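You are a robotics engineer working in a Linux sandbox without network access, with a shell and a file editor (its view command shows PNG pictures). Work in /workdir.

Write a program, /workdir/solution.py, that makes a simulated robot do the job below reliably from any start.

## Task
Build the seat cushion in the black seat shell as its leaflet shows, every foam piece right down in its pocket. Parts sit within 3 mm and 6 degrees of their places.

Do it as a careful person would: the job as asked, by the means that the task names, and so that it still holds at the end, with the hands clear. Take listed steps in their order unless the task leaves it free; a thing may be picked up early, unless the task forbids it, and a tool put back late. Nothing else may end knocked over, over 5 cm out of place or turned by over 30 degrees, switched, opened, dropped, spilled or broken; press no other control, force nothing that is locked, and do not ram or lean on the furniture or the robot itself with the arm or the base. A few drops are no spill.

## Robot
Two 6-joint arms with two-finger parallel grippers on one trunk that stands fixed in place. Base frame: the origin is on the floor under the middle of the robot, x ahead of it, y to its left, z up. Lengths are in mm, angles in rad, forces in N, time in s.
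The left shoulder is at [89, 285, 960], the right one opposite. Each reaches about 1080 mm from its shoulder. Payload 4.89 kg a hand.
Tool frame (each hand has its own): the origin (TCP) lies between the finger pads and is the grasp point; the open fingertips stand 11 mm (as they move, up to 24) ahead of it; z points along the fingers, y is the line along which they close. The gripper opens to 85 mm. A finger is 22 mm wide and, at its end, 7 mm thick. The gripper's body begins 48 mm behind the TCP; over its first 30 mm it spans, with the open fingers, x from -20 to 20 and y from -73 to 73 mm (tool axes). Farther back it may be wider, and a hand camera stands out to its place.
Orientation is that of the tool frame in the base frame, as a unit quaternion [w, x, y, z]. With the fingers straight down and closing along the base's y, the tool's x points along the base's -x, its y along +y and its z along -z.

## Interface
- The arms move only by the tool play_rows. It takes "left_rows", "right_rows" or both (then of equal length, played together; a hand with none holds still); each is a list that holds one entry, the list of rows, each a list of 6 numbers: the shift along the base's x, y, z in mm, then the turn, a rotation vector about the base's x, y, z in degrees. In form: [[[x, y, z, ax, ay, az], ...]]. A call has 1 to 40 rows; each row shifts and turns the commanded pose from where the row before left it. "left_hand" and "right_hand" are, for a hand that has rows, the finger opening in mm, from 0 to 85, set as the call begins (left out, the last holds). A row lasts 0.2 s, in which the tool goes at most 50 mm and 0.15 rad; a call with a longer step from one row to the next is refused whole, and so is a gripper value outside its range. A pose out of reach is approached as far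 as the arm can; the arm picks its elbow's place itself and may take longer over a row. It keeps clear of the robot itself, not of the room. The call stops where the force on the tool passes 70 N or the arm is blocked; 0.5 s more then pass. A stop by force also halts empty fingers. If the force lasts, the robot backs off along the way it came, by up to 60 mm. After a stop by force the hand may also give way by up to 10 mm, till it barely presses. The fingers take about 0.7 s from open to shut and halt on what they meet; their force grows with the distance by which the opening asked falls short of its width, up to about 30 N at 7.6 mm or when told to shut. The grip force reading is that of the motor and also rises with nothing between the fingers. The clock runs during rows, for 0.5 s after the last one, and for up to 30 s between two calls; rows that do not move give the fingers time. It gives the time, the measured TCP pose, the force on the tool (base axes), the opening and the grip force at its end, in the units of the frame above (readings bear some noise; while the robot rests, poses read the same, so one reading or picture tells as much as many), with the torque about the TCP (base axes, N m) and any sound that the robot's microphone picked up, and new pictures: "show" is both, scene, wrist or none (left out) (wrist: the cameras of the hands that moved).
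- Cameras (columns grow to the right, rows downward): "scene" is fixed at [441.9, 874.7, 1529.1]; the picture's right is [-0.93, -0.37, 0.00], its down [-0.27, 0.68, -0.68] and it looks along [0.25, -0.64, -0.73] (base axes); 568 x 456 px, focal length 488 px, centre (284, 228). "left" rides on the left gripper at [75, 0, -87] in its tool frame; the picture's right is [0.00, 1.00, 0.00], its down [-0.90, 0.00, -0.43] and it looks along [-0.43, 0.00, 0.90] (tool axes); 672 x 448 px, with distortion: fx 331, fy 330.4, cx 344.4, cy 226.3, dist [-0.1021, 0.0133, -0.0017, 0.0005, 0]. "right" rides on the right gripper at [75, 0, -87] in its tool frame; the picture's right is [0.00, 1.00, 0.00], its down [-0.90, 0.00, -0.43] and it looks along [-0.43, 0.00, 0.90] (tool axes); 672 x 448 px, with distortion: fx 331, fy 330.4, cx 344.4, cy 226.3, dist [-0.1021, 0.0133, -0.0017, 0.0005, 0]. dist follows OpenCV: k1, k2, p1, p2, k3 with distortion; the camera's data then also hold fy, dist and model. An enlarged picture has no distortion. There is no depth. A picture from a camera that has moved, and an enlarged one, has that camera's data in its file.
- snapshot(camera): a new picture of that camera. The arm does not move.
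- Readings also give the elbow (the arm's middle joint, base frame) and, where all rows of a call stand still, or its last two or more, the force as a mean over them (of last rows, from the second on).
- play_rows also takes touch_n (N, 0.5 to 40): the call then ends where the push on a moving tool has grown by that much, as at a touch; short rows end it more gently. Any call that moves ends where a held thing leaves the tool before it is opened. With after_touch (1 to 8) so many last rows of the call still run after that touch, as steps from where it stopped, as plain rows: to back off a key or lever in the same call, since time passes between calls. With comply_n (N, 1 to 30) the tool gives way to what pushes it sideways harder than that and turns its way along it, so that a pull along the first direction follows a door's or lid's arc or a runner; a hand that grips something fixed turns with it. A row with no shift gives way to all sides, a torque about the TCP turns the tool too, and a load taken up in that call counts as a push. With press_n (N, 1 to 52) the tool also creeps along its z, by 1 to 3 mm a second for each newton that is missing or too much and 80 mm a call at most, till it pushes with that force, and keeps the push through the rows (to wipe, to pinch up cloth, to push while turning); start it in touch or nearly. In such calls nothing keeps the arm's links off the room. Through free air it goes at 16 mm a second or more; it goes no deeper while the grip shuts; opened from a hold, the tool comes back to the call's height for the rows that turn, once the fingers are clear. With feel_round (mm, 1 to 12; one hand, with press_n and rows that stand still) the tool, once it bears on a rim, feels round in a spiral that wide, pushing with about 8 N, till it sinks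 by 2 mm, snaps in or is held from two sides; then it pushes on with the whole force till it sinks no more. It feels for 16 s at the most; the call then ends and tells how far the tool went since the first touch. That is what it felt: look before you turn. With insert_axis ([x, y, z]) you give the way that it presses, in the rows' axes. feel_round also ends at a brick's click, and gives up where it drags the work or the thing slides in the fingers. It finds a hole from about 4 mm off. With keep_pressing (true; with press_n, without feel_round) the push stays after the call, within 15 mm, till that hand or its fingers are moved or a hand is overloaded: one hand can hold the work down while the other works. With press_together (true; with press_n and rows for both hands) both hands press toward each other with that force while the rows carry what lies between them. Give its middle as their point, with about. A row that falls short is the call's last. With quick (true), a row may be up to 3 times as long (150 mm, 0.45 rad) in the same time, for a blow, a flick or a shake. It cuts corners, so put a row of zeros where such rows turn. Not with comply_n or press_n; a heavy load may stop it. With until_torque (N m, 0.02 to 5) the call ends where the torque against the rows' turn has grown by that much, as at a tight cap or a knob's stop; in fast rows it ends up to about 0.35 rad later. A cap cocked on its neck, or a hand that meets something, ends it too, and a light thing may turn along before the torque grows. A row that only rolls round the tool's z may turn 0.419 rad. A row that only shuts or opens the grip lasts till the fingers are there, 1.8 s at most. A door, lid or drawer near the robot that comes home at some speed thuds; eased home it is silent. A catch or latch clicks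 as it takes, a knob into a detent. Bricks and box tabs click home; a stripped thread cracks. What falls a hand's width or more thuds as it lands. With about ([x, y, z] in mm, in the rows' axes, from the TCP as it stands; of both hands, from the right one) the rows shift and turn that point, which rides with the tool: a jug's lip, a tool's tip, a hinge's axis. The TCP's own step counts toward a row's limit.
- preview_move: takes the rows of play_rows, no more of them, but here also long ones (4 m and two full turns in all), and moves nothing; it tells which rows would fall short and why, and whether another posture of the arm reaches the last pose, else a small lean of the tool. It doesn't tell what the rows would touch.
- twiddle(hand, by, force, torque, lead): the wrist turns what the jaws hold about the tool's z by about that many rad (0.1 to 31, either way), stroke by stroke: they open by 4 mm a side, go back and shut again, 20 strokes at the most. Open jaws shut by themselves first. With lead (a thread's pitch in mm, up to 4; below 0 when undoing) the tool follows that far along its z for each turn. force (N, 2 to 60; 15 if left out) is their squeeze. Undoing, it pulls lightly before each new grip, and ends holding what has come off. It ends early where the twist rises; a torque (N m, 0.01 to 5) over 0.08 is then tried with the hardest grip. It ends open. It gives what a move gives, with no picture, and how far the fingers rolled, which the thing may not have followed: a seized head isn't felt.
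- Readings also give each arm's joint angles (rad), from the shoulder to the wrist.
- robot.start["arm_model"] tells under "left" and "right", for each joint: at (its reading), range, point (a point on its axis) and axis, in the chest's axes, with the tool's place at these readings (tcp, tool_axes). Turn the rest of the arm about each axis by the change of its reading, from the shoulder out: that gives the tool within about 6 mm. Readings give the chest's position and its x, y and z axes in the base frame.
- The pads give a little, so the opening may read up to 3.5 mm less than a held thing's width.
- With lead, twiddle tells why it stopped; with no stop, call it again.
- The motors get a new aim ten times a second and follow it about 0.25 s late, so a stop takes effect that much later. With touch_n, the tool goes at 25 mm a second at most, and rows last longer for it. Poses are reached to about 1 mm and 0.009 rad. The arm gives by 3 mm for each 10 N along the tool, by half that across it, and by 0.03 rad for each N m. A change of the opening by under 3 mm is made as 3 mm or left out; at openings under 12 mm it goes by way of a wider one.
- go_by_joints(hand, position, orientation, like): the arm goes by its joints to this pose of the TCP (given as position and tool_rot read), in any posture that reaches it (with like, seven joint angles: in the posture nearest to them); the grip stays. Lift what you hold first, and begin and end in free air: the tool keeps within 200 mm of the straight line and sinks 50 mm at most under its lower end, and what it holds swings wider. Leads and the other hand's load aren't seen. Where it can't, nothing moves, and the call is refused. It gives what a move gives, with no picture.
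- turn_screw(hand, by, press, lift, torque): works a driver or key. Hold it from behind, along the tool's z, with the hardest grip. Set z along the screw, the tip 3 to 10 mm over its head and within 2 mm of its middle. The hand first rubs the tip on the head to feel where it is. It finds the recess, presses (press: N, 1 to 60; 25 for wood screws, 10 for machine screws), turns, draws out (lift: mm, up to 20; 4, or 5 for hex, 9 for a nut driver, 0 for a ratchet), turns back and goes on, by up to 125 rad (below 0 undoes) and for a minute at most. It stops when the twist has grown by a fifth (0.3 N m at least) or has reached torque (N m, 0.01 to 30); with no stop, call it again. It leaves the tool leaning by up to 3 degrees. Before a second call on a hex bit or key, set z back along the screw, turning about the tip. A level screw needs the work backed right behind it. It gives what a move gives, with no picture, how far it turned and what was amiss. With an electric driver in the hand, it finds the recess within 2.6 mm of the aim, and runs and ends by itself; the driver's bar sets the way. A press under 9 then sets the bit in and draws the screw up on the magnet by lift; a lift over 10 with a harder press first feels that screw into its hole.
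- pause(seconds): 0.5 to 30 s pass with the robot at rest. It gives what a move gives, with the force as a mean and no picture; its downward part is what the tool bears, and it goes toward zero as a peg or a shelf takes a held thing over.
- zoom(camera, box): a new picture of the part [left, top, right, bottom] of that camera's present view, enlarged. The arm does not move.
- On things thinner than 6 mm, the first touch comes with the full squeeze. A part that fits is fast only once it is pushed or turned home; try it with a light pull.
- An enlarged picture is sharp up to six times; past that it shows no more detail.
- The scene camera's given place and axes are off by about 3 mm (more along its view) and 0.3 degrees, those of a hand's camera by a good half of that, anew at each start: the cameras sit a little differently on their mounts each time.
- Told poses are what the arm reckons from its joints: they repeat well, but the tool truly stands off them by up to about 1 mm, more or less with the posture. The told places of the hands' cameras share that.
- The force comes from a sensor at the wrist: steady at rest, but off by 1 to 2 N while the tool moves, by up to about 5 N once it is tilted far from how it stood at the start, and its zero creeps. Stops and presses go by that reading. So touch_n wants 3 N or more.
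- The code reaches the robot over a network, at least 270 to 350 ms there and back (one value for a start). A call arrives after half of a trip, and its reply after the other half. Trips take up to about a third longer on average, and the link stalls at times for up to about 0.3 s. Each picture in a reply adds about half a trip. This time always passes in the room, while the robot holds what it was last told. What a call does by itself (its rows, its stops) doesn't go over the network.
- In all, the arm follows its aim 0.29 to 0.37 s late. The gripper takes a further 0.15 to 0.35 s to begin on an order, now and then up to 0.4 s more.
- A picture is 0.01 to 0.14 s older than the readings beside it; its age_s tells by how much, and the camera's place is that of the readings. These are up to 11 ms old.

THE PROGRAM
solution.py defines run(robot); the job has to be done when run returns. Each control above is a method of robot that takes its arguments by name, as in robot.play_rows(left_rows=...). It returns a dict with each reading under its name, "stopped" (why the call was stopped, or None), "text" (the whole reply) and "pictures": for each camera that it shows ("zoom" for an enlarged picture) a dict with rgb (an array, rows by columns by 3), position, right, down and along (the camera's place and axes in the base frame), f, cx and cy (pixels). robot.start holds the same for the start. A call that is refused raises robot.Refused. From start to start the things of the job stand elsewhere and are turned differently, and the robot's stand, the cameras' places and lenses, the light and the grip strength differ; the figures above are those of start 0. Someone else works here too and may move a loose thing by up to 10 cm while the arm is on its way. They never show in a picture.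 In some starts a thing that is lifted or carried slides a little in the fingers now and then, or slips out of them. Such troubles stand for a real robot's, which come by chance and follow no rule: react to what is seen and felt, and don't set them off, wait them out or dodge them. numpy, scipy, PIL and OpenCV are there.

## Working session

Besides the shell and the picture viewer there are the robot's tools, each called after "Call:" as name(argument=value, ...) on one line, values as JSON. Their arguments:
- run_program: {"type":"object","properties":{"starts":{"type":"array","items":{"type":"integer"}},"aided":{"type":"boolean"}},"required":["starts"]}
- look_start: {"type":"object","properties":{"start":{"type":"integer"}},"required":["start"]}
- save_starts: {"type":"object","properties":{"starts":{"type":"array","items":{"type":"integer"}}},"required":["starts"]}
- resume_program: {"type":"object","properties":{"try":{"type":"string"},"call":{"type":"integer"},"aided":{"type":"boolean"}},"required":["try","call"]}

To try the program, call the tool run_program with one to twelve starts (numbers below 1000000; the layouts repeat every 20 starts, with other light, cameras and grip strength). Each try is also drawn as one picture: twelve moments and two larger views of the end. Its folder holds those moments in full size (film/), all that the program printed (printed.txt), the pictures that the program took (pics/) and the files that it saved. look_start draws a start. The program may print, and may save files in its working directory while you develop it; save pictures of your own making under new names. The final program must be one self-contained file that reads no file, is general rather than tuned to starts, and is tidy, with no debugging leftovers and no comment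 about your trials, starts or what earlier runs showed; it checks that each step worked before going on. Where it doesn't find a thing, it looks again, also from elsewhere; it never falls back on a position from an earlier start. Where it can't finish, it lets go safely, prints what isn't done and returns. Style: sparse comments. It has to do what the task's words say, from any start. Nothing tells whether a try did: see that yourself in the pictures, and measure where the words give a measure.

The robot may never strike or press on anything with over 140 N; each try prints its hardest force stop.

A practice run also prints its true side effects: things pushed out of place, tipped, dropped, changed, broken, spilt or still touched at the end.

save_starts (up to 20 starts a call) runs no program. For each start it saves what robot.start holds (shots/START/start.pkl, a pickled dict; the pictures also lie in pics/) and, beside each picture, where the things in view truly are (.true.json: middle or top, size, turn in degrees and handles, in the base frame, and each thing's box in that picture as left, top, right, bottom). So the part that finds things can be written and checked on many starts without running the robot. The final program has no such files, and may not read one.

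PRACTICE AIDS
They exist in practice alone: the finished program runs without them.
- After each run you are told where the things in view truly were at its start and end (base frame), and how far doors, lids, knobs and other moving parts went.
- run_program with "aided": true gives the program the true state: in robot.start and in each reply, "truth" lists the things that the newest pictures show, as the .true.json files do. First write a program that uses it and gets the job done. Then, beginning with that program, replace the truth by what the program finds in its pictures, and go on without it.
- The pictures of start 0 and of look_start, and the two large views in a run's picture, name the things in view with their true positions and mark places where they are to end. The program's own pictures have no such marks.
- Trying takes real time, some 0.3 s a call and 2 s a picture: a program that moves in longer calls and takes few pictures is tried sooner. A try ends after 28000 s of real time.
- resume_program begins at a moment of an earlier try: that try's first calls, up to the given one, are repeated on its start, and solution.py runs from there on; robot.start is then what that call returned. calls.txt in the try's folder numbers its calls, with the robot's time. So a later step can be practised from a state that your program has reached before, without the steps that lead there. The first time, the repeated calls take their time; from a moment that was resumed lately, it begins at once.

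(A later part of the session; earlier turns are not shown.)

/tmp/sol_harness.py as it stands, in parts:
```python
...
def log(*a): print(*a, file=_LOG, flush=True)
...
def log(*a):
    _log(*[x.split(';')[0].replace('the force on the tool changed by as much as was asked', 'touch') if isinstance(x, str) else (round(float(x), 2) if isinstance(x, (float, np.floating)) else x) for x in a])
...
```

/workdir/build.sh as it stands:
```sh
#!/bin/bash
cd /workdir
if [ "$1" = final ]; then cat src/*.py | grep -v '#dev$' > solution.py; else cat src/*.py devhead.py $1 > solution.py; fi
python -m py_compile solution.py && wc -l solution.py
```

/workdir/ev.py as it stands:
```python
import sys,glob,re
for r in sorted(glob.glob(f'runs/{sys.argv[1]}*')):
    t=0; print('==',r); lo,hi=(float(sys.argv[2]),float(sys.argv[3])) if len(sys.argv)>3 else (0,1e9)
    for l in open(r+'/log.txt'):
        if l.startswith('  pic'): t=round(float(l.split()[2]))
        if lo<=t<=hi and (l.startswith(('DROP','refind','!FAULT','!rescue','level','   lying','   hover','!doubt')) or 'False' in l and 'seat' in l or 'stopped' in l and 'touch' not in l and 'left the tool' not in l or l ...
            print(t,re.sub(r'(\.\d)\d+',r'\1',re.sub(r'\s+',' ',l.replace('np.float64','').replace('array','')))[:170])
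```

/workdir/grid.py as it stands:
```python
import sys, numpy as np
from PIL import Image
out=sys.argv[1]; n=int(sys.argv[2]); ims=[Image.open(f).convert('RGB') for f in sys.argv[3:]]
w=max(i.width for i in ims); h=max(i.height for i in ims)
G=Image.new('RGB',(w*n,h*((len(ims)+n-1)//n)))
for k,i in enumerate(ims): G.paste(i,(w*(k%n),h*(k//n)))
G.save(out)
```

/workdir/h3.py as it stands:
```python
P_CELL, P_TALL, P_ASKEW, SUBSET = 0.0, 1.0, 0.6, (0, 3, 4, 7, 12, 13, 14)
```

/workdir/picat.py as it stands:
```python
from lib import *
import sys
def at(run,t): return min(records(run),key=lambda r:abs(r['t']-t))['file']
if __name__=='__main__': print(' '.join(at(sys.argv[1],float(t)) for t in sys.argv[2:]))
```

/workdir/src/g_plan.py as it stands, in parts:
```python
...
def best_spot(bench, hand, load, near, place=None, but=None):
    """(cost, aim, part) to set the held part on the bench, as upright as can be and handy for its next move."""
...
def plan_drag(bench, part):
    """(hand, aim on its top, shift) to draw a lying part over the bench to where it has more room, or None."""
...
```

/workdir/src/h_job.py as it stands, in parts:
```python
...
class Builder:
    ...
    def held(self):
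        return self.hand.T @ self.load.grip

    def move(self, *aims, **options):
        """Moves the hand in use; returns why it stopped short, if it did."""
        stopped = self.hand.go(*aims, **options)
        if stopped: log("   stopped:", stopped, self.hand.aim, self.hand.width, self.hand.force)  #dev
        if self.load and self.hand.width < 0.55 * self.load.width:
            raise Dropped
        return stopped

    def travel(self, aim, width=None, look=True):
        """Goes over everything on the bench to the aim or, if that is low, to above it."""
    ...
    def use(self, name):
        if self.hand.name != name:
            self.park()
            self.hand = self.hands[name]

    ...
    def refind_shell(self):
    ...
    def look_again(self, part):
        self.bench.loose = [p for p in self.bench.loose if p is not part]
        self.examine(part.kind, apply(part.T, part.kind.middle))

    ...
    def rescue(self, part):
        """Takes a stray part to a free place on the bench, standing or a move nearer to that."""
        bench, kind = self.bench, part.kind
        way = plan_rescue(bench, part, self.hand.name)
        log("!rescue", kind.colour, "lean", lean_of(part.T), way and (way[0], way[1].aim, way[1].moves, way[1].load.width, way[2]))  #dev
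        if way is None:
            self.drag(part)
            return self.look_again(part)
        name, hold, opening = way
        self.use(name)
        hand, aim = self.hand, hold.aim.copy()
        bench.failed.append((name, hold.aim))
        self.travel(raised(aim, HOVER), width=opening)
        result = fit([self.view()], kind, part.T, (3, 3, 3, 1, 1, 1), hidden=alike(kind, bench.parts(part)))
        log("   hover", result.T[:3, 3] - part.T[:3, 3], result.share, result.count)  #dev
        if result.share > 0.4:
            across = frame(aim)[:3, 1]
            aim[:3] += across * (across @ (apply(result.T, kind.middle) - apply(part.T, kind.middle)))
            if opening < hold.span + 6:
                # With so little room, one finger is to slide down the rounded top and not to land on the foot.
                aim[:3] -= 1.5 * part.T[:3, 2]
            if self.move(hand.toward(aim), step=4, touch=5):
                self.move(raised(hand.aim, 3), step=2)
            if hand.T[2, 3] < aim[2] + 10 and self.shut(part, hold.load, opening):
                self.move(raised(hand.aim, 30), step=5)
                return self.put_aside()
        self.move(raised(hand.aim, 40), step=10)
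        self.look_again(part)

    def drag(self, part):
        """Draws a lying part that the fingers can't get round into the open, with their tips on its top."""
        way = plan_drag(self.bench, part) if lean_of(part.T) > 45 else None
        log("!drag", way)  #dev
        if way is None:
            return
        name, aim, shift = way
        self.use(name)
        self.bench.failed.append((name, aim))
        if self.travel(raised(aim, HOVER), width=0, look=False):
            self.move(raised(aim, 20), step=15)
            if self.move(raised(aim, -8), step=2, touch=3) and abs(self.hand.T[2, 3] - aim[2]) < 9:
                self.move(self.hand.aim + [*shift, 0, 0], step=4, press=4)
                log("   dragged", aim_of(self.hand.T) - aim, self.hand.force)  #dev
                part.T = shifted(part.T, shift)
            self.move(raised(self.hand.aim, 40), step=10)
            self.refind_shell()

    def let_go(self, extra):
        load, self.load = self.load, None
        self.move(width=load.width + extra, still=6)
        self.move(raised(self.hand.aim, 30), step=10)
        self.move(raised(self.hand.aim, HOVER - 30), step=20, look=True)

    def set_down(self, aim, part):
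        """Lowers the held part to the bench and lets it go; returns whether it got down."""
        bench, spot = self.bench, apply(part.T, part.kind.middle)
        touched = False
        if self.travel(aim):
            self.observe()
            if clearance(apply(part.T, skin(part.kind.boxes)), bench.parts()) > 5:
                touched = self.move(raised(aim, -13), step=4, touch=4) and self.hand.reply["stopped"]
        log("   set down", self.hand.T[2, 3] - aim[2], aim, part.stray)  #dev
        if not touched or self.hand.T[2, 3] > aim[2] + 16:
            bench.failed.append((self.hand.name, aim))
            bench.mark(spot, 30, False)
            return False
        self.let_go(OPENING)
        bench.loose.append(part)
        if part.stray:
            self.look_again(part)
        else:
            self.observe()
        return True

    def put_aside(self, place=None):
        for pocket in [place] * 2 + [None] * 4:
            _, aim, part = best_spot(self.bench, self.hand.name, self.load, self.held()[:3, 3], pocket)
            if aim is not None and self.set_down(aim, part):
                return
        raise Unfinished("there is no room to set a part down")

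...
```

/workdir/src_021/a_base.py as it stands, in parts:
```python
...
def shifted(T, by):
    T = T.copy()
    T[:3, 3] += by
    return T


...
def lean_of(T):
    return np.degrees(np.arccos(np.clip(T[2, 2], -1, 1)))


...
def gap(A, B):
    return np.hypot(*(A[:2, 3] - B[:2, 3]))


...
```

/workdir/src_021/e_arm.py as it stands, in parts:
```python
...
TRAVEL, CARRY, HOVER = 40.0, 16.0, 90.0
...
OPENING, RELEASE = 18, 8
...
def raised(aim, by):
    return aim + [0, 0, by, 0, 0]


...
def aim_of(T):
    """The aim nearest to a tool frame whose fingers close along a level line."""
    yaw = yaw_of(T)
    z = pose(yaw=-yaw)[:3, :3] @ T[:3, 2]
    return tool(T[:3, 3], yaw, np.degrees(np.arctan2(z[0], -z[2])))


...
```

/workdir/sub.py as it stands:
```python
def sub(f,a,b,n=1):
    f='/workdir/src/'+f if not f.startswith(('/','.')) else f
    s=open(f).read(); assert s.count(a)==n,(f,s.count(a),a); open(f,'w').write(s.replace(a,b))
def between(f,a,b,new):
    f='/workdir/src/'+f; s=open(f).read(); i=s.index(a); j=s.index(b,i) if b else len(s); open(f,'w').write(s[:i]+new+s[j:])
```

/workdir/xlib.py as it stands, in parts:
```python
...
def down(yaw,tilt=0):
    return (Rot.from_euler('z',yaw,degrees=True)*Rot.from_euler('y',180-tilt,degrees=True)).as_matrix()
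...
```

Call:
run_program(starts=[238,235,341,344,346,349,350,352], aided=true)

```text
start 238: the program ran to its end; ended at 373 s after 135 calls; force stops 0; side effects: none; picture: runs/022_start238/film.png
truly, at the start (base frame, mm): black seat shell middle [579.0, 260.0, 748.0], turned -90.0 degrees; green foam cell middle [770.0, 586.0, 768.0], turned 167.0 degrees; blue foam cell middle [652.0, 654.0, 765.0], turned -176.0 degrees; green foam cell middle [751.0, 150.0, 768.0], turned -132.0 degrees; green foam cell middle [648.0, 572.0, 768.0], turned 117.0 degrees; green foam cell middle [625.0, -103.0, 768.0], turned -104.0 degrees; yellow foam cell middle [748.0, 348.0, 762.0], turned 16.0 degrees; blue foam cell middle [452.0, 488.0, 765.0], turned 25.0 degrees; green foam cell middle [751.0, 240.0, 768.0], turned -28.0 degrees; blue foam cell middle [526.0, 627.0, 765.0], turned 128.0 degrees; yellow foam cell middle [498.0, -77.0, 762.0], turned -93.0 degrees; yellow foam cell middle [685.0, 462.0, 762.0], turned -69.0 degrees; blue foam cell middle [543.0, 489.0, 765.0], turned -99.0 degrees; grey hip guide middle [509.0, 27.0, 781.0], turned 98.0 degrees; grey hip guide middle [628.0, 28.0, 781.0], turned 138.0 degrees; orange knee pommel middle [729.0, -82.0, 782.0], turned 142.0 degrees
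truly, at the end (base frame, mm): black seat shell middle [579.0, 260.0, 748.0], turned -90.0 degrees; green foam cell middle [770.0, 586.0, 768.0], turned 167.0 degrees; blue foam cell middle [652.0, 654.0, 765.0], turned -176.0 degrees; green foam cell middle [751.0, 150.0, 768.0], turned -132.0 degrees; green foam cell middle [600.0, 173.0, 774.0], turned 90.0 degrees; green foam cell middle [625.0, -103.0, 768.0], turned -104.0 degrees; yellow foam cell middle [748.0, 348.0, 762.0], turned 16.0 degrees; blue foam cell middle [658.0, 173.0, 771.0], turned 0.0 degrees; green foam cell middle [600.0, 347.0, 774.0], turned 0.0 degrees; blue foam cell middle [526.0, 627.0, 765.0], turned 128.0 degrees; yellow foam cell middle [498.0, -77.0, 762.0], turned -93.0 degrees; yellow foam cell middle [685.0, 462.0, 762.0], turned -69.0 degrees; blue foam cell middle [658.0, 347.0, 771.0], turned -90.0 degrees; grey hip guide middle [629.0, 391.0, 787.0], turned 90.0 degrees; grey hip guide middle [629.0, 129.0, 787.0], turned 90.0 degrees; orange knee pommel middle [491.0, 260.0, 788.0], turned -90.0 degrees
A green cell has left the fingers; looking for it.
A knee pommel has left the fingers; looking for it.

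start 235: the program ran to its end; ended at 539 s after 185 calls; force stops 0; side effects: none; picture: runs/022_start235/film.png
truly, at the start (base frame, mm): black seat shell middle [629.0, 160.0, 748.0], turned -90.0 degrees; green foam cell middle [608.0, 423.0, 768.0], turned 110.0 degrees; blue foam cell middle [567.0, 543.0, 765.0], turned 115.0 degrees; green foam cell middle [463.0, -199.0, 768.0], turned 10.0 degrees; green foam cell middle [508.0, 378.0, 768.0], turned -22.0 degrees; green foam cell middle [591.0, -102.0, 768.0], turned -96.0 degrees; yellow foam cell middle [710.0, 525.0, 762.0], turned 150.0 degrees; blue foam cell middle [815.0, 288.0, 765.0], turned 172.0 degrees; green foam cell middle [685.0, -61.0, 768.0], turned -169.0 degrees; blue foam cell middle [488.0, 531.0, 765.0], turned -96.0 degrees; yellow foam cell middle [811.0, 2.0, 762.0], turned 17.0 degrees; yellow foam cell middle [472.0, 174.0, 762.0], turned -173.0 degrees; blue foam cell middle [730.0, 417.0, 765.0], turned -65.0 degrees; grey hip guide middle [804.0, -146.0, 781.0], turned -26.0 degrees; grey hip guide middle [623.0, -209.0, 781.0], turned 90.0 degrees; orange knee pommel middle [810.0, 109.0, 782.0], turned -90.0 degrees
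truly, at the end (base frame, mm): black seat shell middle [629.0, 159.0, 748.0], turned -90.0 degrees; green foam cell middle [650.0, 73.0, 774.0], turned 91.0 degrees; blue foam cell middle [567.0, 543.0, 765.0], turned 115.0 degrees; green foam cell middle [463.0, -199.0, 768.0], turned 10.0 degrees; green foam cell middle [508.0, 378.0, 768.0], turned -22.0 degrees; green foam cell middle [591.0, -102.0, 768.0], turned -96.0 degrees; yellow foam cell middle [710.0, 525.0, 762.0], turned 150.0 degrees; blue foam cell middle [707.0, 247.0, 771.0], turned -179.0 degrees; green foam cell middle [649.0, 247.0, 774.0], turned -180.0 degrees; blue foam cell middle [488.0, 531.0, 765.0], turned -96.0 degrees; yellow foam cell middle [811.0, 2.0, 762.0], turned 17.0 degrees; yellow foam cell middle [472.0, 174.0, 762.0], turned -173.0 degrees; blue foam cell middle [709.0, 72.0, 771.0], turned -90.0 degrees; grey hip guide middle [680.0, 29.0, 787.0], turned -90.0 degrees; grey hip guide middle [678.0, 290.0, 787.0], turned 91.0 degrees; orange knee pommel middle [541.0, 158.0, 788.0], turned 90.0 degrees

start 341: the program ran to its end; ended at 612 s after 184 calls; force stops 0; side effects: none; picture: runs/022_start341/film.png
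truly, at the start (base frame, mm): black seat shell middle [579.0, 160.0, 748.0], turned -90.0 degrees; green foam cell middle [555.0, 376.0, 768.0], turned 83.0 degrees; blue foam cell middle [562.0, 451.0, 765.0], turned -86.0 degrees; green foam cell middle [664.0, -146.0, 768.0], turned -102.0 degrees; green foam cell middle [644.0, 426.0, 768.0], turned 107.0 degrees; green foam cell middle [660.0, -44.0, 768.0], turned 158.0 degrees; yellow foam cell middle [461.0, 423.0, 762.0], turned 38.0 degrees; blue foam cell middle [466.0, 537.0, 765.0], turned -44.0 degrees; green foam cell middle [778.0, 74.0, 768.0], turned -155.0 degrees; blue foam cell middle [565.0, 546.0, 765.0], turned -161.0 degrees; yellow foam cell middle [768.0, -38.0, 762.0], turned -29.0 degrees; yellow foam cell middle [769.0, 207.0, 762.0], turned -6.0 degrees; blue foam cell middle [735.0, 528.0, 765.0], turned -18.0 degrees; grey hip guide middle [417.0, 90.0, 781.0], turned 14.0 degrees; grey hip guide middle [542.0, -115.0, 781.0], turned -86.0 degrees; orange knee pommel middle [867.0, -199.0, 782.0], turned 0.0 degrees
truly, at the end (base frame, mm): black seat shell middle [579.0, 160.0, 748.0], turned -90.0 degrees; green foam cell middle [600.0, 73.0, 774.0], turned 90.0 degrees; blue foam cell middle [658.0, 247.0, 771.0], turned -90.0 degrees; green foam cell middle [664.0, -146.0, 768.0], turned -102.0 degrees; green foam cell middle [644.0, 426.0, 768.0], turned 107.0 degrees; green foam cell middle [600.0, 247.0, 774.0], turned -180.0 degrees; yellow foam cell middle [461.0, 423.0, 762.0], turned 38.0 degrees; blue foam cell middle [466.0, 537.0, 765.0], turned -44.0 degrees; green foam cell middle [778.0, 74.0, 768.0], turned -155.0 degrees; blue foam cell middle [658.0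, 72.0, 771.0], turned 180.0 degrees; yellow foam cell middle [768.0, -38.0, 762.0], turned -29.0 degrees; yellow foam cell middle [769.0, 207.0, 762.0], turned -6.0 degrees; blue foam cell middle [735.0, 528.0, 765.0], turned -18.0 degrees; grey hip guide middle [417.0, 90.0, 781.0], turned 14.0 degrees; grey hip guide middle [628.0, 330.0, 762.0], turned 90.0 degrees; orange knee pommel middle [867.0, -199.0, 782.0], turned 0.0 degrees
Not done: a hip guide couldn't be put in its pocket. Not in their pockets: yellow cell, yellow cell, yellow cell, blue cell, green cell, blue cell, green cell, green cell, hip guide, hip guide, knee pommel.

start 344: the program ran to its end; ended at 571 s after 189 calls; force stops 0; side effects: none; picture: runs/022_start344/film.png
truly, at the start (base frame, mm): black seat shell middle [445.0, 97.0, 748.0], turned -97.0 degrees; green foam cell middle [364.0, 375.0, 768.0], turned -39.0 degrees; blue foam cell middle [658.0, 225.0, 765.0], turned 173.0 degrees; green foam cell middle [524.0, -270.0, 768.0], turned -17.0 degrees; green foam cell middle [658.0, 329.0, 768.0], turned -97.0 degrees; green foam cell middle [625.0, -128.0, 768.0], turned 107.0 degrees; yellow foam cell middle [476.0, 312.0, 762.0], turned -60.0 degrees; blue foam cell middle [632.0, 135.0, 765.0], turned 145.0 degrees; green foam cell middle [628.0, 55.0, 768.0], turned -93.0 degrees; blue foam cell middle [492.0, 412.0, 765.0], turned 171.0 degrees; yellow foam cell middle [689.0, -277.0, 762.0], turned -111.0 degrees; yellow foam cell middle [580.0, 421.0, 762.0], turned 167.0 degrees; blue foam cell middle [516.0, 494.0, 765.0], turned 179.0 degrees; grey hip guide middle [425.0, -131.0, 781.0], turned 64.0 degrees; grey hip guide middle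 [439.0, -246.0, 781.0], turned 157.0 degrees; orange knee pommel middle [531.0, -185.0, 782.0], turned -138.0 degrees
truly, at the end (base frame, mm): black seat shell middle [445.0, 97.0, 748.0], turned -97.0 degrees; green foam cell middle [364.0, 375.0, 768.0], turned -39.0 degrees; blue foam cell middle [514.0, 1.0, 771.0], turned 173.0 degrees; green foam cell middle [524.0, -270.0, 768.0], turned -17.0 degrees; green foam cell middle [456.0, 8.0, 774.0], turned -97.0 degrees; green foam cell middle [625.0, -128.0, 768.0], turned 107.0 degrees; yellow foam cell middle [476.0, 312.0, 762.0], turned -60.0 degrees; blue foam cell middle [534.0, 174.0, 771.0], turned 173.0 degrees; green foam cell middle [476.0, 181.0, 774.0], turned -97.0 degrees; blue foam cell middle [492.0, 412.0, 765.0], turned 171.0 degrees; yellow foam cell middle [689.0, -277.0, 762.0], turned -111.0 degrees; yellow foam cell middle [580.0, 421.0, 762.0], turned 167.0 degrees; blue foam cell middle [516.0, 494.0, 765.0], turned 179.0 degrees; grey hip guide middle [510.0, 222.0, 787.0], turned 83.0 degrees; grey hip guide middle [479.0, -40.0, 787.0], turned 83.0 degrees; orange knee pommel middle [359.0, 108.0, 788.0], turned -97.0 degrees

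start 346: the program ran to its end; ended at 808 s after 245 calls; force stops 0; side effects: none; picture: runs/022_start346/film.png
truly, at the start (base frame, mm): black seat shell middle [511.0, 113.0, 748.0], turned -91.0 degrees; green foam cell middle [402.0, 490.0, 768.0], turned 137.0 degrees; blue foam cell middle [549.0, 316.0, 765.0], turned -98.0 degrees; green foam cell middle [525.0, -96.0, 768.0], turned -112.0 degrees; green foam cell middle [622.0, 357.0, 768.0], turned -92.0 degrees; green foam cell middle [321.0, -59.0, 768.0], turned -96.0 degrees; yellow foam cell middle [483.0, 473.0, 762.0], turned 93.0 degrees; blue foam cell middle [356.0, 360.0, 765.0], turned 71.0 degrees; green foam cell middle [383.0, -170.0, 768.0], turned -168.0 degrees; blue foam cell middle [351.0, 247.0, 765.0], turned 92.0 degrees; yellow foam cell middle [628.0, -153.0, 762.0], turned -71.0 degrees; yellow foam cell middle [327.0, 70.0, 762.0], turned -163.0 degrees; blue foam cell middle [589.0, 495.0, 765.0], turned -55.0 degrees; grey hip guide middle [627.0, -269.0, 781.0], turned -131.0 degrees; grey hip guide middle [476.0, -207.0, 781.0], turned 170.0 degrees; orange knee pommel middle [738.0, -232.0, 782.0], turned -73.0 degrees
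truly, at the end (base frame, mm): black seat shell middle [511.0, 113.0, 748.0], turned -91.0 degrees; green foam cell middle [402.0, 490.0, 768.0], turned 137.0 degrees; blue foam cell middle [588.0, 24.0, 771.0], turned -91.0 degrees; green foam cell middle [533.0, 200.0, 774.0], turned -91.0 degrees; green foam cell middle [529.0, 25.0, 774.0], turned -91.0 degrees; green foam cell middle [321.0, -59.0, 768.0], turned -96.0 degrees; yellow foam cell middle [483.0, 473.0, 762.0], turned 93.0 degrees; blue foam cell middle [356.0, 360.0, 765.0], turned 71.0 degrees; green foam cell middle [383.0, -170.0, 768.0], turned -168.0 degrees; blue foam cell middle [591.0, 198.0, 771.0], turned 89.0 degrees; yellow foam cell middle [630.0, -177.0, 762.0], turned -76.0 degrees; yellow foam cell middle [327.0, 70.0, 762.0], turned -163.0 degrees; blue foam cell middle [589.0, 495.0, 765.0], turned -55.0 degrees; grey hip guide middle [564.0, 243.0, 787.0], turned -91.0 degrees; grey hip guide middle [557.0, -19.0, 787.0], turned -91.0 degrees; orange knee pommel middle [423.0, 115.0, 788.0], turned 89.0 degrees
truly, parts that move: white spares box front wall turns from 90 (shut) to 0 (open) degrees: -0 at the start, -0 to -0 on the way, -0 at the end
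A hip guide has left the fingers; looking for it.
A hip guide has left the fingers; looking for it.

start 349: the program ran to its end; ended at 625 s after 184 calls; force stops 0; side effects: none; picture: runs/022_start349/film.png
truly, at the start (base frame, mm): black seat shell middle [626.0, 177.0, 748.0], turned -89.0 degrees; green foam cell middle [491.0, 387.0, 768.0], turned 180.0 degrees; blue foam cell middle [677.0, 507.0, 765.0], turned 35.0 degrees; green foam cell middle [825.0, -82.0, 768.0], turned 36.0 degrees; green foam cell middle [508.0, 538.0, 768.0], turned -157.0 degrees; green foam cell middle [489.0, -32.0, 768.0], turned 155.0 degrees; yellow foam cell middle [466.0, 307.0, 762.0], turned 4.0 degrees; blue foam cell middle [803.0, 276.0, 765.0], turned -139.0 degrees; blue foam cell middle [567.0, 396.0, 765.0], turned 70.0 degrees; yellow foam cell middle [606.0, -100.0, 762.0], turned -99.0 degrees; yellow foam cell middle [718.0, 416.0, 762.0], turned 119.0 degrees; blue foam cell middle [815.0, 474.0, 765.0], turned -121.0 degrees; grey hip guide middle [838.0, -219.0, 781.0], turned -54.0 degrees; grey hip guide middle [692.0, -173.0, 781.0], turned 92.0 degrees; orange knee pommel middle [720.0, -82.0, 782.0], turned 94.0 degrees; blue bearing carton middle [535.0, -310.0, 749.0], turned -89.0 degrees
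truly, at the end (base frame, mm): black seat shell middle [626.0, 178.0, 748.0], turned -89.0 degrees; green foam cell middle [649.0, 92.0, 774.0], turned -179.0 degrees; blue foam cell middle [677.0, 507.0, 765.0], turned 35.0 degrees; green foam cell middle [825.0, -82.0, 768.0], turned 36.0 degrees; green foam cell middle [508.0, 538.0, 768.0], turned -157.0 degrees; green foam cell middle [489.0, -32.0, 768.0], turned 155.0 degrees; yellow foam cell middle [466.0, 307.0, 762.0], turned 4.0 degrees; blue foam cell middle [703.0, 267.0, 771.0], turned -179.0 degrees; green foam cell middle [645.0, 266.0, 774.0], turned -89.0 degrees; blue foam cell middle [706.0, 93.0, 771.0], turned 91.0 degrees; yellow foam cell middle [598.0, -124.0, 762.0], turned -121.0 degrees; yellow foam cell middle [718.0, 416.0, 762.0], turned 119.0 degrees; blue foam cell middle [815.0, 474.0, 765.0], turned -121.0 degrees; grey hip guide middle [792.0, 248.0, 781.0], turned -90.0 degrees; grey hip guide middle [672.0, 310.0, 787.0], turned 91.0 degrees; orange knee pommel middle [746.0, -110.0, 757.0], turned 61.0 degrees
truly, parts that move: white spares box right side turns from 90 (shut) to 0 (open) degrees: 0 at the start, 0 to 0 on the way, 0 at the end
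A hip guide has left the fingers; looking for it.
Not done: there is no room to set a part down. Not in their pockets: yellow cell, yellow cell, yellow cell, blue cell, green cell, blue cell, green cell, green cell, hip guide, knee pommel.

start 350: the program ran to its end; ended at 766 s after 235 calls; force stops 0; side effects: none; picture: runs/022_start350/film.png
truly, at the start (base frame, mm): black seat shell middle [479.0, 110.0, 748.0], turned -90.0 degrees; green foam cell middle [322.0, 212.0, 768.0], turned 81.0 degrees; blue foam cell middle [455.0, 333.0, 765.0], turned 177.0 degrees; green foam cell middle [760.0, -265.0, 768.0], turned 84.0 degrees; green foam cell middle [497.0, 416.0, 768.0], turned 102.0 degrees; green foam cell middle [399.0, -110.0, 768.0], turned -109.0 degrees; yellow foam cell middle [347.0, 384.0, 762.0], turned 112.0 degrees; blue foam cell middle [651.0, 240.0, 765.0], turned -58.0 degrees; green foam cell middle [625.0, -163.0, 768.0], turned -122.0 degrees; blue foam cell middle [347.0, 478.0, 765.0], turned -93.0 degrees; yellow foam cell middle [445.0, -249.0, 762.0], turned -32.0 degrees; yellow foam cell middle [607.0, 408.0, 762.0], turned 176.0 degrees; blue foam cell middle [646.0, 60.0, 765.0], turned 72.0 degrees; grey hip guide middle [332.0, -218.0, 781.0], turned 36.0 degrees; grey hip guide middle [536.0, -239.0, 781.0], turned -19.0 degrees; orange knee pommel middle [481.0, -116.0, 782.0], turned 154.0 degrees
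truly, at the end (base frame, mm): black seat shell middle [479.0, 110.0, 748.0], turned -90.0 degrees; green foam cell middle [500.0, 23.0, 774.0], turned 90.0 degrees; blue foam cell middle [558.0, 197.0, 771.0], turned -180.0 degrees; green foam cell middle [760.0, -265.0, 768.0], turned 84.0 degrees; green foam cell middle [497.0, 416.0, 768.0], turned 102.0 degrees; green foam cell middle [399.0, -110.0, 768.0], turned -109.0 degrees; yellow foam cell middle [347.0, 384.0, 762.0], turned 112.0 degrees; blue foam cell middle [558.0, 23.0, 771.0], turned -90.0 degrees; green foam cell middle [500.0, 197.0, 774.0], turned -90.0 degrees; blue foam cell middle [347.0, 478.0, 765.0], turned -93.0 degrees; yellow foam cell middle [445.0, -249.0, 762.0], turned -32.0 degrees; yellow foam cell middle [607.0, 408.0, 762.0], turned 176.0 degrees; blue foam cell middle [646.0, 60.0, 765.0], turned 72.0 degrees; grey hip guide middle [529.0, -21.0, 787.0], turned 90.0 degrees; grey hip guide middle [529.0, 241.0, 787.0], turned -90.0 degrees; orange knee pommel middle [392.0, 110.0, 788.0], turned 91.0 degrees
truly, parts that move: white spares box inner wall turns from 90 (shut) to 0 (open) degrees: -0 at the start, -0 to -0 on the way, -0 at the end; white spares box front wall turns from 90 (shut) to 0 (open) degrees: -0 at the start, -0 to -0 on the way, -0 at the end

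start 352: the program ran to its end; ended at 678 s after 210 calls; force stops 0; side effects: none; picture: runs/022_start352/film.png
truly, at the start (base frame, mm): black seat shell middle [589.0, 223.0, 748.0], turned -89.0 degrees; green foam cell middle [507.0, 461.0, 768.0], turned 113.0 degrees; blue foam cell middle [715.0, 603.0, 765.0], turned 109.0 degrees; green foam cell middle [752.0, 2.0, 768.0], turned 25.0 degrees; green foam cell middle [755.0, 406.0, 768.0], turned -149.0 degrees; green foam cell middle [683.0, -95.0, 768.0], turned -94.0 degrees; yellow foam cell middle [592.0, 418.0, 762.0], turned -92.0 degrees; blue foam cell middle [595.0, 510.0, 765.0], turned 43.0 degrees; green foam cell middle [789.0, 212.0, 768.0], turned 175.0 degrees; blue foam cell middle [505.0, 567.0, 765.0], turned -78.0 degrees; yellow foam cell middle [773.0, 92.0, 762.0], turned 9.0 degrees; yellow foam cell middle [664.0, 423.0, 762.0], turned -86.0 degrees; blue foam cell middle [816.0, 505.0, 765.0], turned 132.0 degrees; grey hip guide middle [613.0, 5.0, 781.0], turned -110.0 degrees; grey hip guide middle [521.0, -136.0, 781.0], turned 99.0 degrees; orange knee pommel middle [775.0, -112.0, 782.0], turned -162.0 degrees
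truly, at the end (base frame, mm): black seat shell middle [589.0, 223.0, 748.0], turned -89.0 degrees; green foam cell middle [611.0, 136.0, 774.0], turned 91.0 degrees; blue foam cell middle [715.0, 603.0, 765.0], turned 109.0 degrees; green foam cell middle [608.0, 310.0, 774.0], turned 1.0 degrees; green foam cell middle [755.0, 406.0, 768.0], turned -149.0 degrees; green foam cell middle [683.0, -95.0, 768.0], turned -94.0 degrees; yellow foam cell middle [592.0, 418.0, 762.0], turned -92.0 degrees; blue foam cell middle [670.0, 137.0, 771.0], turned 1.0 degrees; green foam cell middle [789.0, 212.0, 768.0], turned 175.0 degrees; blue foam cell middle [666.0, 311.0, 771.0], turned -89.0 degrees; yellow foam cell middle [773.0, 92.0, 762.0], turned 9.0 degrees; yellow foam cell middle [664.0, 423.0, 762.0], turned -86.0 degrees; blue foam cell middle [816.0, 505.0, 765.0], turned 132.0 degrees; grey hip guide middle [641.0, 92.0, 787.0], turned -89.0 degrees; grey hip guide middle [636.0, 354.0, 787.0], turned 91.0 degrees; orange knee pommel middle [502.0, 221.0, 788.0], turned 92.0 degrees
A hip guide has left the fingers; looking for it.
```

```bash
cd /workdir && for r in runs/022*; do echo "$r: $(grep -c '^!FAULT drop' $r/log.txt) drops $(grep -c '^!FAULT askew' $r/log.txt) askew $(grep -c '^!rescue' $r/log.txt) rescues $(grep -c '^!drag' $r/log.txt) drags $(grep -c 'fell short' $r/log.txt) short; $(grep 'Not done' $r/printed.txt | cut -c1-70)"; done
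```

```text
runs/022_start235: 0 drops 3 askew 3 rescues 0 drags 2 short; 
runs/022_start238: 1 drops 2 askew 0 rescues 0 drags 0 short; 
runs/022_start341: 0 drops 1 askew 23 rescues 23 drags 0 short; Not done: a hip guide couldn't be put in its pocket. Not in their pock
runs/022_start344: 0 drops 3 askew 3 rescues 0 drags 0 short; 
runs/022_start346: 2 drops 1 askew 7 rescues 0 drags 0 short; 
runs/022_start349: 1 drops 1 askew 4 rescues 0 drags 0 short; Not done: there is no room to set a part down. Not in their pockets: y
runs/022_start350: 0 drops 3 askew 6 rescues 1 drags 2 short; 
runs/022_start352: 1 drops 2 askew 4 rescues 0 drags 0 short; 
```

```bash
cd /workdir && python ev.py 022_start341 | cut -c1-150 | head -10; grep '^!drag' runs/022_start341/log.txt | head -2; python ev.py 022_start349 | cut -c1-170 | tail -32; grep -A3 '^!drag' runs/022_start350/log.txt | cut -c1-150
```

```text
== runs/022_start341
8 level 741.6 740.1 [0.6 0.1 1.2] 
216 !FAULT askew grey 
239  seat grey [-0.3 0.5 0.2 -0.0 0.1 0.7] 0.0 8 False 
248  seat grey [-1.3 3.6 0.2 2.2 0.7 0.9] 0.1 12 False 
252 refind [577.9 161.7 740.1 -0. -0. -90.2] [579.2 161.1 740.7 0.0 -0.0 -90.2] 0.8 377 
265  lying grey [630.4 326.6 774.6] [628.6 291.8 773.2 0.2 144.0 107.3] lean 106.6 0.8 510 0.9 
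265 !rescue grey lean 106.6 None 
280  lying grey [620.3 327.5 775.7 ] [628.6 291.7 773.3 0.3 143.9 107.4 ] lean 106.5 0.8 520 0.9 
280 !rescue grey lean 106.5 None 
!drag None
!drag None
== runs/022_start349
7 level 740.4 739.9 [-0.6 -0.6 0.5] 
203 !FAULT askew grey 
226  seat grey [-11.0 0.3 3.8 -0.1 6.8 -0.6] 0.9 116 False 
229  seat grey [-7.0 -1.9 0.8 -0.6 3.3 0.5] 0.8 96 False 
234  seat grey [-7.2 1.8 0.9 0.1 3.3 -1.0] 0.7 80 False 
238 refind [624.6 178.3 739.9 0. 0. -88.9] [624.6 179.5 740.1 0.0 0.0 -88.9] 0.8 373 
252  lying grey [669.3 310.8 809.2] [ 661.0 311.4 751.0 -10.2 -0.4 -179.1] lean 6.5 0.8 378 0.9 
252 !rescue grey lean 6.5 ('left', ([669.5, 311.7, 804.6, 0.5, 10. ]), 0, 22, (40.2)) 
263  hover [ 0.1 0.0 -0.2] 0.9 155 
339 !FAULT drop grey 0.8 0 
339 DROPPED hip guide [690.6 28.8 923.1 5.0 0. ] 
365  lying grey [665.8 -55.8 762.3] [ 674.3 -16.0 751.2 -24.2 -115.7 112.7] lean 91.4 0.7 361 0.9 
365 !rescue grey lean 90.9 ('left', ([631.1, -41.7, 758.3, -23.7, 40. ]), 1, 82, 85) 
380  hover [-0.1 1.6 -0.8] 0.8 164 
403  lying grey [658. -51.6 764.9] [ 675.1 -13.2 751.6 -23.4 -114.9 111.9] lean 91.2 0.8 436 0.9 
403 !rescue grey lean 90.9 ('left', ([631.6, -38.5, 758.3, -24.3, 40. ]), 1, 82, 85) 
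412  hover [ 0.5 -0.1 -0.7] 0.8 165 
459  lying grey [484.9 92.4 792.7] [482.2 136.3 795.2 70.8 71.6 -67.5] lean 92.7 0.8 527 0.9 
459 !rescue grey lean 92.9 ('left', ([482.7, 85.7, 812.9, -89.3, -60. ]), 0, 22, (52.0)) 
482  hover [ 1.6 -0.3 0.4] 0.9 81 
!drag ['left', array([522.5 , -76.25, 795.26,   0.  ,   0.  ]), array([130.,   0.,   0.])]
   stopped: stopped in row 13 (left hand): touch [523.7  -77.   794.7    0.    -0.11] 0.0 [ 0.4 -0.6  0.1]
   dragged [129.3    0.05  -3.06   0.     0.11] [-0.1  0.  -0.6]
  pic left 446.3 observe [ 447.13  110.95 1029.89    0.      0.  ]
```

```bash
cd /workdir && python ev.py 022_start349 380 700 all | grep -v "pic \| shell" | cut -c1-170 | head -50; python grid.py view/a.png 2 $(python picat.py runs/022_start341 258 265) $(python picat.py runs/022_start349 380 412)
```

```text
== runs/022_start349
380  hover [-0.1 1.6 -0.8] 0.8 164 
380  stopped: stopped in row 26 (left hand): touch [632.9 -40.2 774.8 -23.8 40.0] 85.1 [-0.7 -0.7 1. ] 
380 !examine grey [659.5 -49.7 751.6 ] 
403  lying grey [658. -51.6 764.9] [ 675.1 -13.2 751.6 -23.4 -114.9 111.9] lean 91.2 0.8 436 0.9 
403 !rescue grey lean 90.9 ('left', ([631.6, -38.5, 758.3, -24.3, 40. ]), 1, 82, 85) 
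412  hover [ 0.5 -0.1 -0.7] 0.8 165 
412  shut 82.4 40.7 
434  stopped: stopped in row 29 (left hand): touch [489.7 94.8 826.6 -0.1 -50.0] 82.4 [0.4 0.8 0.5] 
434  set down 2.3 [490.8 93.9 824.2 0. -50. ] True 
434 !examine grey [484. 98. 794.9] 
459  lying grey [484.9 92.4 792.7] [482.2 136.3 795.2 70.8 71.6 -67.5] lean 92.7 0.8 527 0.9 
459 !rescue grey lean 92.9 ('left', ([482.7, 85.7, 812.9, -89.3, -60. ]), 0, 22, (52.0)) 
482  hover [ 1.6 -0.3 0.4] 0.9 81 
482  shut 24.3 39.8 
500  stopped: stopped in row 29 (left hand): touch [517.4 419.2 828. -0.0 23.3] 22.1 [-1.7 0. 1.3] 
500  set down 26.5 [516.6 418. 801.5 0. 22.9] False 
513  stopped: stopped in row 23 (left hand): touch [786.3 347.7 827.9 -0.0 23.0] 22.1 [-0.9 0.2 1.2] 
513  set down 26.4 [786.6 348. 801.5 0. 22.9] False 
523  stopped: stopped in row 23 (left hand): touch [796.6 218.5 828. -0.0 23.1] 22.1 [-1.3 0.1 0.6] 
523  set down 26.5 [796.6 218. 801.5 0. 22.9] False 
534  stopped: stopped in row 22 (left hand): touch [796.5 117.7 832.8 -0.0 22.7] 22.1 [ 0.4 -0.1 -0.9] 
534  set down 31.3 [796.6 118. 801.5 0. 22.9] False 
544  stopped: stopped in row 23 (left hand): touch [799.1 226.9 828.6 -29.7 22.6] 22.1 [-1. 0.5 1.2] 
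544  set down 27.1 [798.9 226.6 801.5 -30. 22.9] False 
554  stopped: stopped in row 23 (left hand): touch [796.8 327.7 828.2 0.1 22.8] 22.1 [-0.9 0.1 1.3] 
554  set down 26.7 [796.6 328. 801.5 0. 22.9] False 
554 !TROUBLE Traceback (most recent call last): 
554  File "solution.py", line 1840, in run 
554  builder.build() 
554  ~~~~~~~~~~~~~^^ 
554  File "solution.py", line 1898, in _build 
554  for k in SUBSET: self.fill(*seq[k]) 
554  ~~~~~~~~~^^^^^^^^^ 
554  File "solution.py", line 1794, in fill 
554  self.advance(kind, place) 
554  ~~~~~~~~~~~~^^^^^^^^^^^^^ 
554  File "solution.py", line 1767, in advance 
554  return self.rescue(part) 
554  ~~~~~~~~~~~^^^^^^ 
554  File "solution.py", line 1661, in rescue 
554  return self.put_aside() 
554  ~~~~~~~~~~~~~~^^ 
554  File "solution.py", line 1715, in put_aside 
554  raise Unfinished("there is no room to set a part down") 
554 <run_path>.Unfinished: there is no room to set a part down 
554  
564  stopped: stopped in row 20 (left hand): touch [796.3 198.1 836.9 -0.3 22.8] 22.1 [-1.8 -0.9 1.6] 
564  set down 35.4 [796.6 198. 801.5 0. 22.9] False 
573  stopped: stopped in row 21 (left hand): touch [796.9 298.1 837.3 0.0 23.1] 22.1 [-2. 0.8 1. ] 
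```

View /workdir/view/a.png

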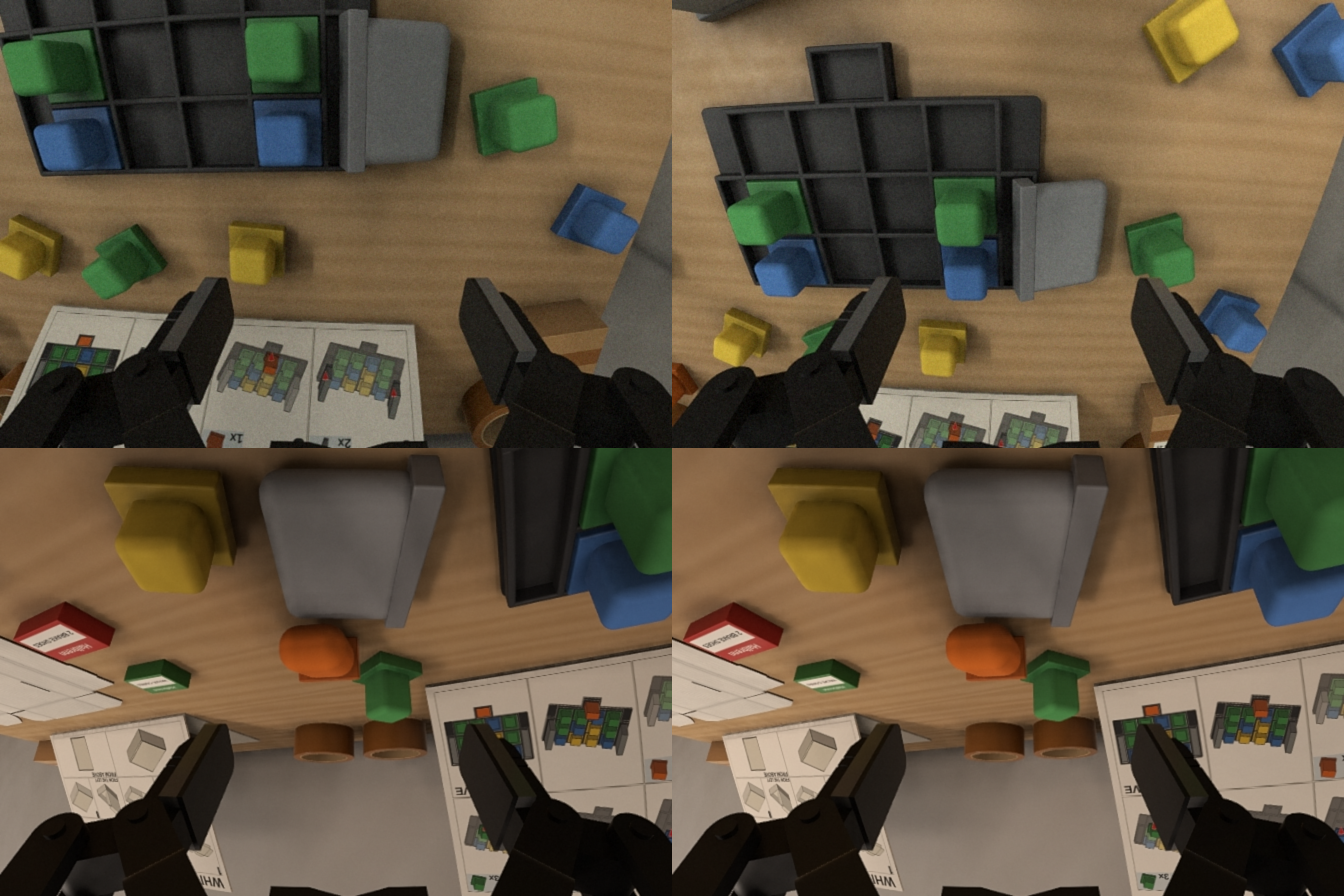

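```bash
cd /workdir && python ev.py 022_start350 395 500 | cut -c1-150; python - <<'E'
from sub import *
f='h_job.py'
sub(f,'''            self.drag(part)
            return self.look_again(part)
''','''            if not self.drag(part):
                in_the_way = [p for p in bench.loose if p.sure and not p.stray and gap(p.T, part.T) < 160]
                for neighbour in sorted(in_the_way, key=lambda p: gap(p.T, part.T))[:1]:
                    neighbour.stray = True
            return self.look_again(part)
''')
between(f,'    def drag(self','    def let_go','''    def drag(self, part):
        """Draws a lying part into the open with the fingertips on its top; returns whether there was a way to."""
        way = plan_drag(self.bench, part) if lean_of(part.T) > 45 else None
        log("!drag", way)  #dev
        if way is None:
            return False
        name, aim, shift = way
        self.use(name)
        self.bench.failed.append((name, aim))
        if self.travel(raised(aim, HOVER), width=0, look=False):
            self.move(raised(aim, 20), step=15)
            if self.move(raised(aim, -8), step=2, touch=3) and abs(self.hand.T[2, 3] - aim[2]) < 9:
                self.move(self.hand.aim + [*shift, 0, 0], step=4, press=4)
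                log("   dragged", aim_of(self.hand.T) - aim, self.hand.force)  #dev
                part.T = shifted(part.T, shift)
            self.move(raised(self.hand.aim, 40), step=10)
            self.refind_shell()
        return True

''')
sub(f,'''    def set_down(self, aim, part):
        """Lowers the held part to the bench and lets it go; returns whether it got down."""
''','''    def set_down(self, aim, part, early):
        """Lowers the held part to the bench and lets it go, unless it touches more than early mm too soon."""
''')
sub(f,'''self.hand.T[2, 3] > aim[2] + 16:''','''self.hand.T[2, 3] > aim[2] + early:''')
sub(f,'''        self.let_go(OPENING)
        bench.loose.append(part)
        if part.stray:
''','''        self.let_go(OPENING)
        bench.loose.append(part)
        if part.stray or early > 16:
''')
sub(f,'''        for pocket in [place] * 2 + [None] * 4:
            _, aim, part = best_spot(self.bench, self.hand.name, self.load, self.held()[:3, 3], pocket)
            if aim is not None and self.set_down(aim, part):
''','''        # A part that touches too soon wherever it is tried has turned in the fingers.
        for pocket, early in [(place, 16)] * 2 + [(None, 16)] + [(None, 55)] * 3:
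            _, aim, part = best_spot(self.bench, self.hand.name, self.load, self.held()[:3, 3], pocket)
            if aim is not None and self.set_down(aim, part, early):
''')
E
grep -n "def set_down" -A32 src/h_job.py
```

```text
== runs/022_start350
396  seat grey [ 2.2 -3.6 0.2 -2.2 -1.4 -0.8] 0.0 0 False 
400 refind [477.6 109.0 739.8 0. 0. -89.8] [477.1 111.2 739.9 0.0 0.1 -89.9] 0.8 396 
414  lying grey [523.1 -66.1 766.5] [521.5 -25.8 770.5 104.6 0.9 0.3] lean 104.6 0.6 405 0.9 
414 !rescue grey lean 104.6 None 
446 refind [477.1 110.9 739.8 0. 0. -89.8] [477.9 112.3 739.8 0.0 0.1 -89.7] 0.9 421 
460  lying grey [635.0 -72.6 765.5] [ 632.7 -29.9 749.9 -22.2 118.1 -117.5 ] lean 90.6 0.7 420 0.9 
460 !rescue grey lean 90.9 ('left', ([662.8, -62.8, 758.4 , 19.1, 40. ]), 1, 82, 85) 
470  hover [-0.7 -0.9 -0.4] 0.9 144 
402:    def set_down(self, aim, part, early):
403-        """Lowers the held part to the bench and lets it go, unless it touches more than early mm too soon."""
404-        bench, spot = self.bench, apply(part.T, part.kind.middle)
405-        touched = False
406-        if self.travel(aim):
407-            self.observe()
408-            if clearance(apply(part.T, skin(part.kind.boxes)), bench.parts()) > 5:
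409-                touched = self.move(raised(aim, -13), step=4, touch=4) and self.hand.reply["stopped"]
410-        log("   set down", self.hand.T[2, 3] - aim[2], aim, part.stray)  #dev
411-        if not touched or self.hand.T[2, 3] > aim[2] + early:
412-            bench.failed.append((self.hand.name, aim))
413-            bench.mark(spot, 30, False)
414-            return False
415-        self.let_go(OPENING)
416-        bench.loose.append(part)
417-        if part.stray or early > 16:
418-            self.look_again(part)
419-        else:
420-            self.observe()
421-        return True
422-
423-    def put_aside(self, place=None):
424-        # A part that touches too soon wherever it is tried has turned in the fingers.
425-        for pocket, early in [(place, 16)] * 2 + [(None, 16)] + [(None, 55)] * 3:
426-            _, aim, part = best_spot(self.bench, self.hand.name, self.load, self.held()[:3, 3], pocket)
427-            if aim is not None and self.set_down(aim, part, early):
428-                return
429-        raise Unfinished("there is no room to set a part down")
430-
431-    def aim_for(self, end):
432-        aim = aim_of(pose(end[:3, 3], yaw_of(end)) @ inverse(self.load.grip))
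433-        aim[3] = self.hand.aim[3] + wrap(aim[3] - self.hand.aim[3])
434-        return aim
```

```bash
cd /workdir && ./build.sh "harness.py h3.py"
```

```text
1906 solution.py
```

Call:
run_program(starts=[341,349], aided=true)

```text
start 341: the program ran to its end; ended at 464 s after 153 calls; force stops 0; side effects: none; picture: runs/023_start341/film.png
truly, at the start (base frame, mm): black seat shell middle [579.0, 160.0, 748.0], turned -90.0 degrees; green foam cell middle [555.0, 376.0, 768.0], turned 83.0 degrees; blue foam cell middle [562.0, 451.0, 765.0], turned -86.0 degrees; green foam cell middle [664.0, -146.0, 768.0], turned -102.0 degrees; green foam cell middle [644.0, 426.0, 768.0], turned 107.0 degrees; green foam cell middle [660.0, -44.0, 768.0], turned 158.0 degrees; yellow foam cell middle [461.0, 423.0, 762.0], turned 38.0 degrees; blue foam cell middle [466.0, 537.0, 765.0], turned -44.0 degrees; green foam cell middle [778.0, 74.0, 768.0], turned -155.0 degrees; blue foam cell middle [565.0, 546.0, 765.0], turned -161.0 degrees; yellow foam cell middle [768.0, -38.0, 762.0], turned -29.0 degrees; yellow foam cell middle [769.0, 207.0, 762.0], turned -6.0 degrees; blue foam cell middle [735.0, 528.0, 765.0], turned -18.0 degrees; grey hip guide middle [417.0, 90.0, 781.0], turned 14.0 degrees; grey hip guide middle [542.0, -115.0, 781.0], turned -86.0 degrees; orange knee pommel middle [867.0, -199.0, 782.0], turned 0.0 degrees
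truly, at the end (base frame, mm): black seat shell middle [579.0, 157.0, 748.0], turned -89.0 degrees; green foam cell middle [601.0, 70.0, 774.0], turned 91.0 degrees; blue foam cell middle [657.0, 244.0, 771.0], turned -89.0 degrees; green foam cell middle [664.0, -146.0, 768.0], turned -102.0 degrees; green foam cell middle [644.0, 426.0, 768.0], turned 107.0 degrees; green foam cell middle [599.0, 244.0, 774.0], turned -179.0 degrees; yellow foam cell middle [461.0, 423.0, 762.0], turned 38.0 degrees; blue foam cell middle [466.0, 537.0, 765.0], turned -44.0 degrees; green foam cell middle [778.0, 74.0, 768.0], turned -155.0 degrees; blue foam cell middle [659.0, 71.0, 771.0], turned -179.0 degrees; yellow foam cell middle [768.0, -38.0, 762.0], turned -29.0 degrees; yellow foam cell middle [769.0, 207.0, 762.0], turned -6.0 degrees; blue foam cell middle [735.0, 528.0, 765.0], turned -18.0 degrees; grey hip guide middle [630.0, 26.0, 787.0], turned 91.0 degrees; grey hip guide middle [627.0, 289.0, 787.0], turned -89.0 degrees; orange knee pommel middle [491.0, 156.0, 788.0], turned -89.0 degrees

start 349: the program ran to its end; ended at 750 s after 242 calls; force stops 0; side effects: none; picture: runs/023_start349/film.png
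truly, at the start (base frame, mm): black seat shell middle [626.0, 177.0, 748.0], turned -89.0 degrees; green foam cell middle [491.0, 387.0, 768.0], turned 180.0 degrees; blue foam cell middle [677.0, 507.0, 765.0], turned 35.0 degrees; green foam cell middle [825.0, -82.0, 768.0], turned 36.0 degrees; green foam cell middle [508.0, 538.0, 768.0], turned -157.0 degrees; green foam cell middle [489.0, -32.0, 768.0], turned 155.0 degrees; yellow foam cell middle [466.0, 307.0, 762.0], turned 4.0 degrees; blue foam cell middle [803.0, 276.0, 765.0], turned -139.0 degrees; blue foam cell middle [567.0, 396.0, 765.0], turned 70.0 degrees; yellow foam cell middle [606.0, -100.0, 762.0], turned -99.0 degrees; yellow foam cell middle [718.0, 416.0, 762.0], turned 119.0 degrees; blue foam cell middle [815.0, 474.0, 765.0], turned -121.0 degrees; grey hip guide middle [838.0, -219.0, 781.0], turned -54.0 degrees; grey hip guide middle [692.0, -173.0, 781.0], turned 92.0 degrees; orange knee pommel middle [720.0, -82.0, 782.0], turned 94.0 degrees; blue bearing carton middle [535.0, -310.0, 749.0], turned -89.0 degrees
truly, at the end (base frame, mm): black seat shell middle [628.0, 121.0, 748.0], turned -91.0 degrees; green foam cell middle [647.0, 33.0, 774.0], turned 179.0 degrees; blue foam cell middle [677.0, 507.0, 765.0], turned 35.0 degrees; green foam cell middle [825.0, -82.0, 768.0], turned 36.0 degrees; green foam cell middle [508.0, 538.0, 768.0], turned -157.0 degrees; green foam cell middle [489.0, -32.0, 768.0], turned 155.0 degrees; yellow foam cell middle [466.0, 307.0, 762.0], turned 4.0 degrees; blue foam cell middle [708.0, 206.0, 771.0], turned 179.0 degrees; green foam cell middle [650.0, 208.0, 774.0], turned -91.0 degrees; blue foam cell middle [706.0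, 33.0, 771.0], turned 89.0 degrees; yellow foam cell middle [606.0, -100.0, 762.0], turned -99.0 degrees; yellow foam cell middle [718.0, 416.0, 762.0], turned 119.0 degrees; blue foam cell middle [815.0, 474.0, 765.0], turned -121.0 degrees; grey hip guide middle [676.0, -11.0, 787.0], turned -91.0 degrees; grey hip guide middle [680.0, 251.0, 787.0], turned -91.0 degrees; orange knee pommel middle [540.0, 122.0, 788.0], turned -91.0 degrees
truly, parts that move: white spares box right side turns from 90 (shut) to 0 (open) degrees: 0 at the start, 0 to 0 on the way, 0 at the end
A hip guide has left the fingers; looking for it.
A hip guide has left the fingers; looking for it.
```

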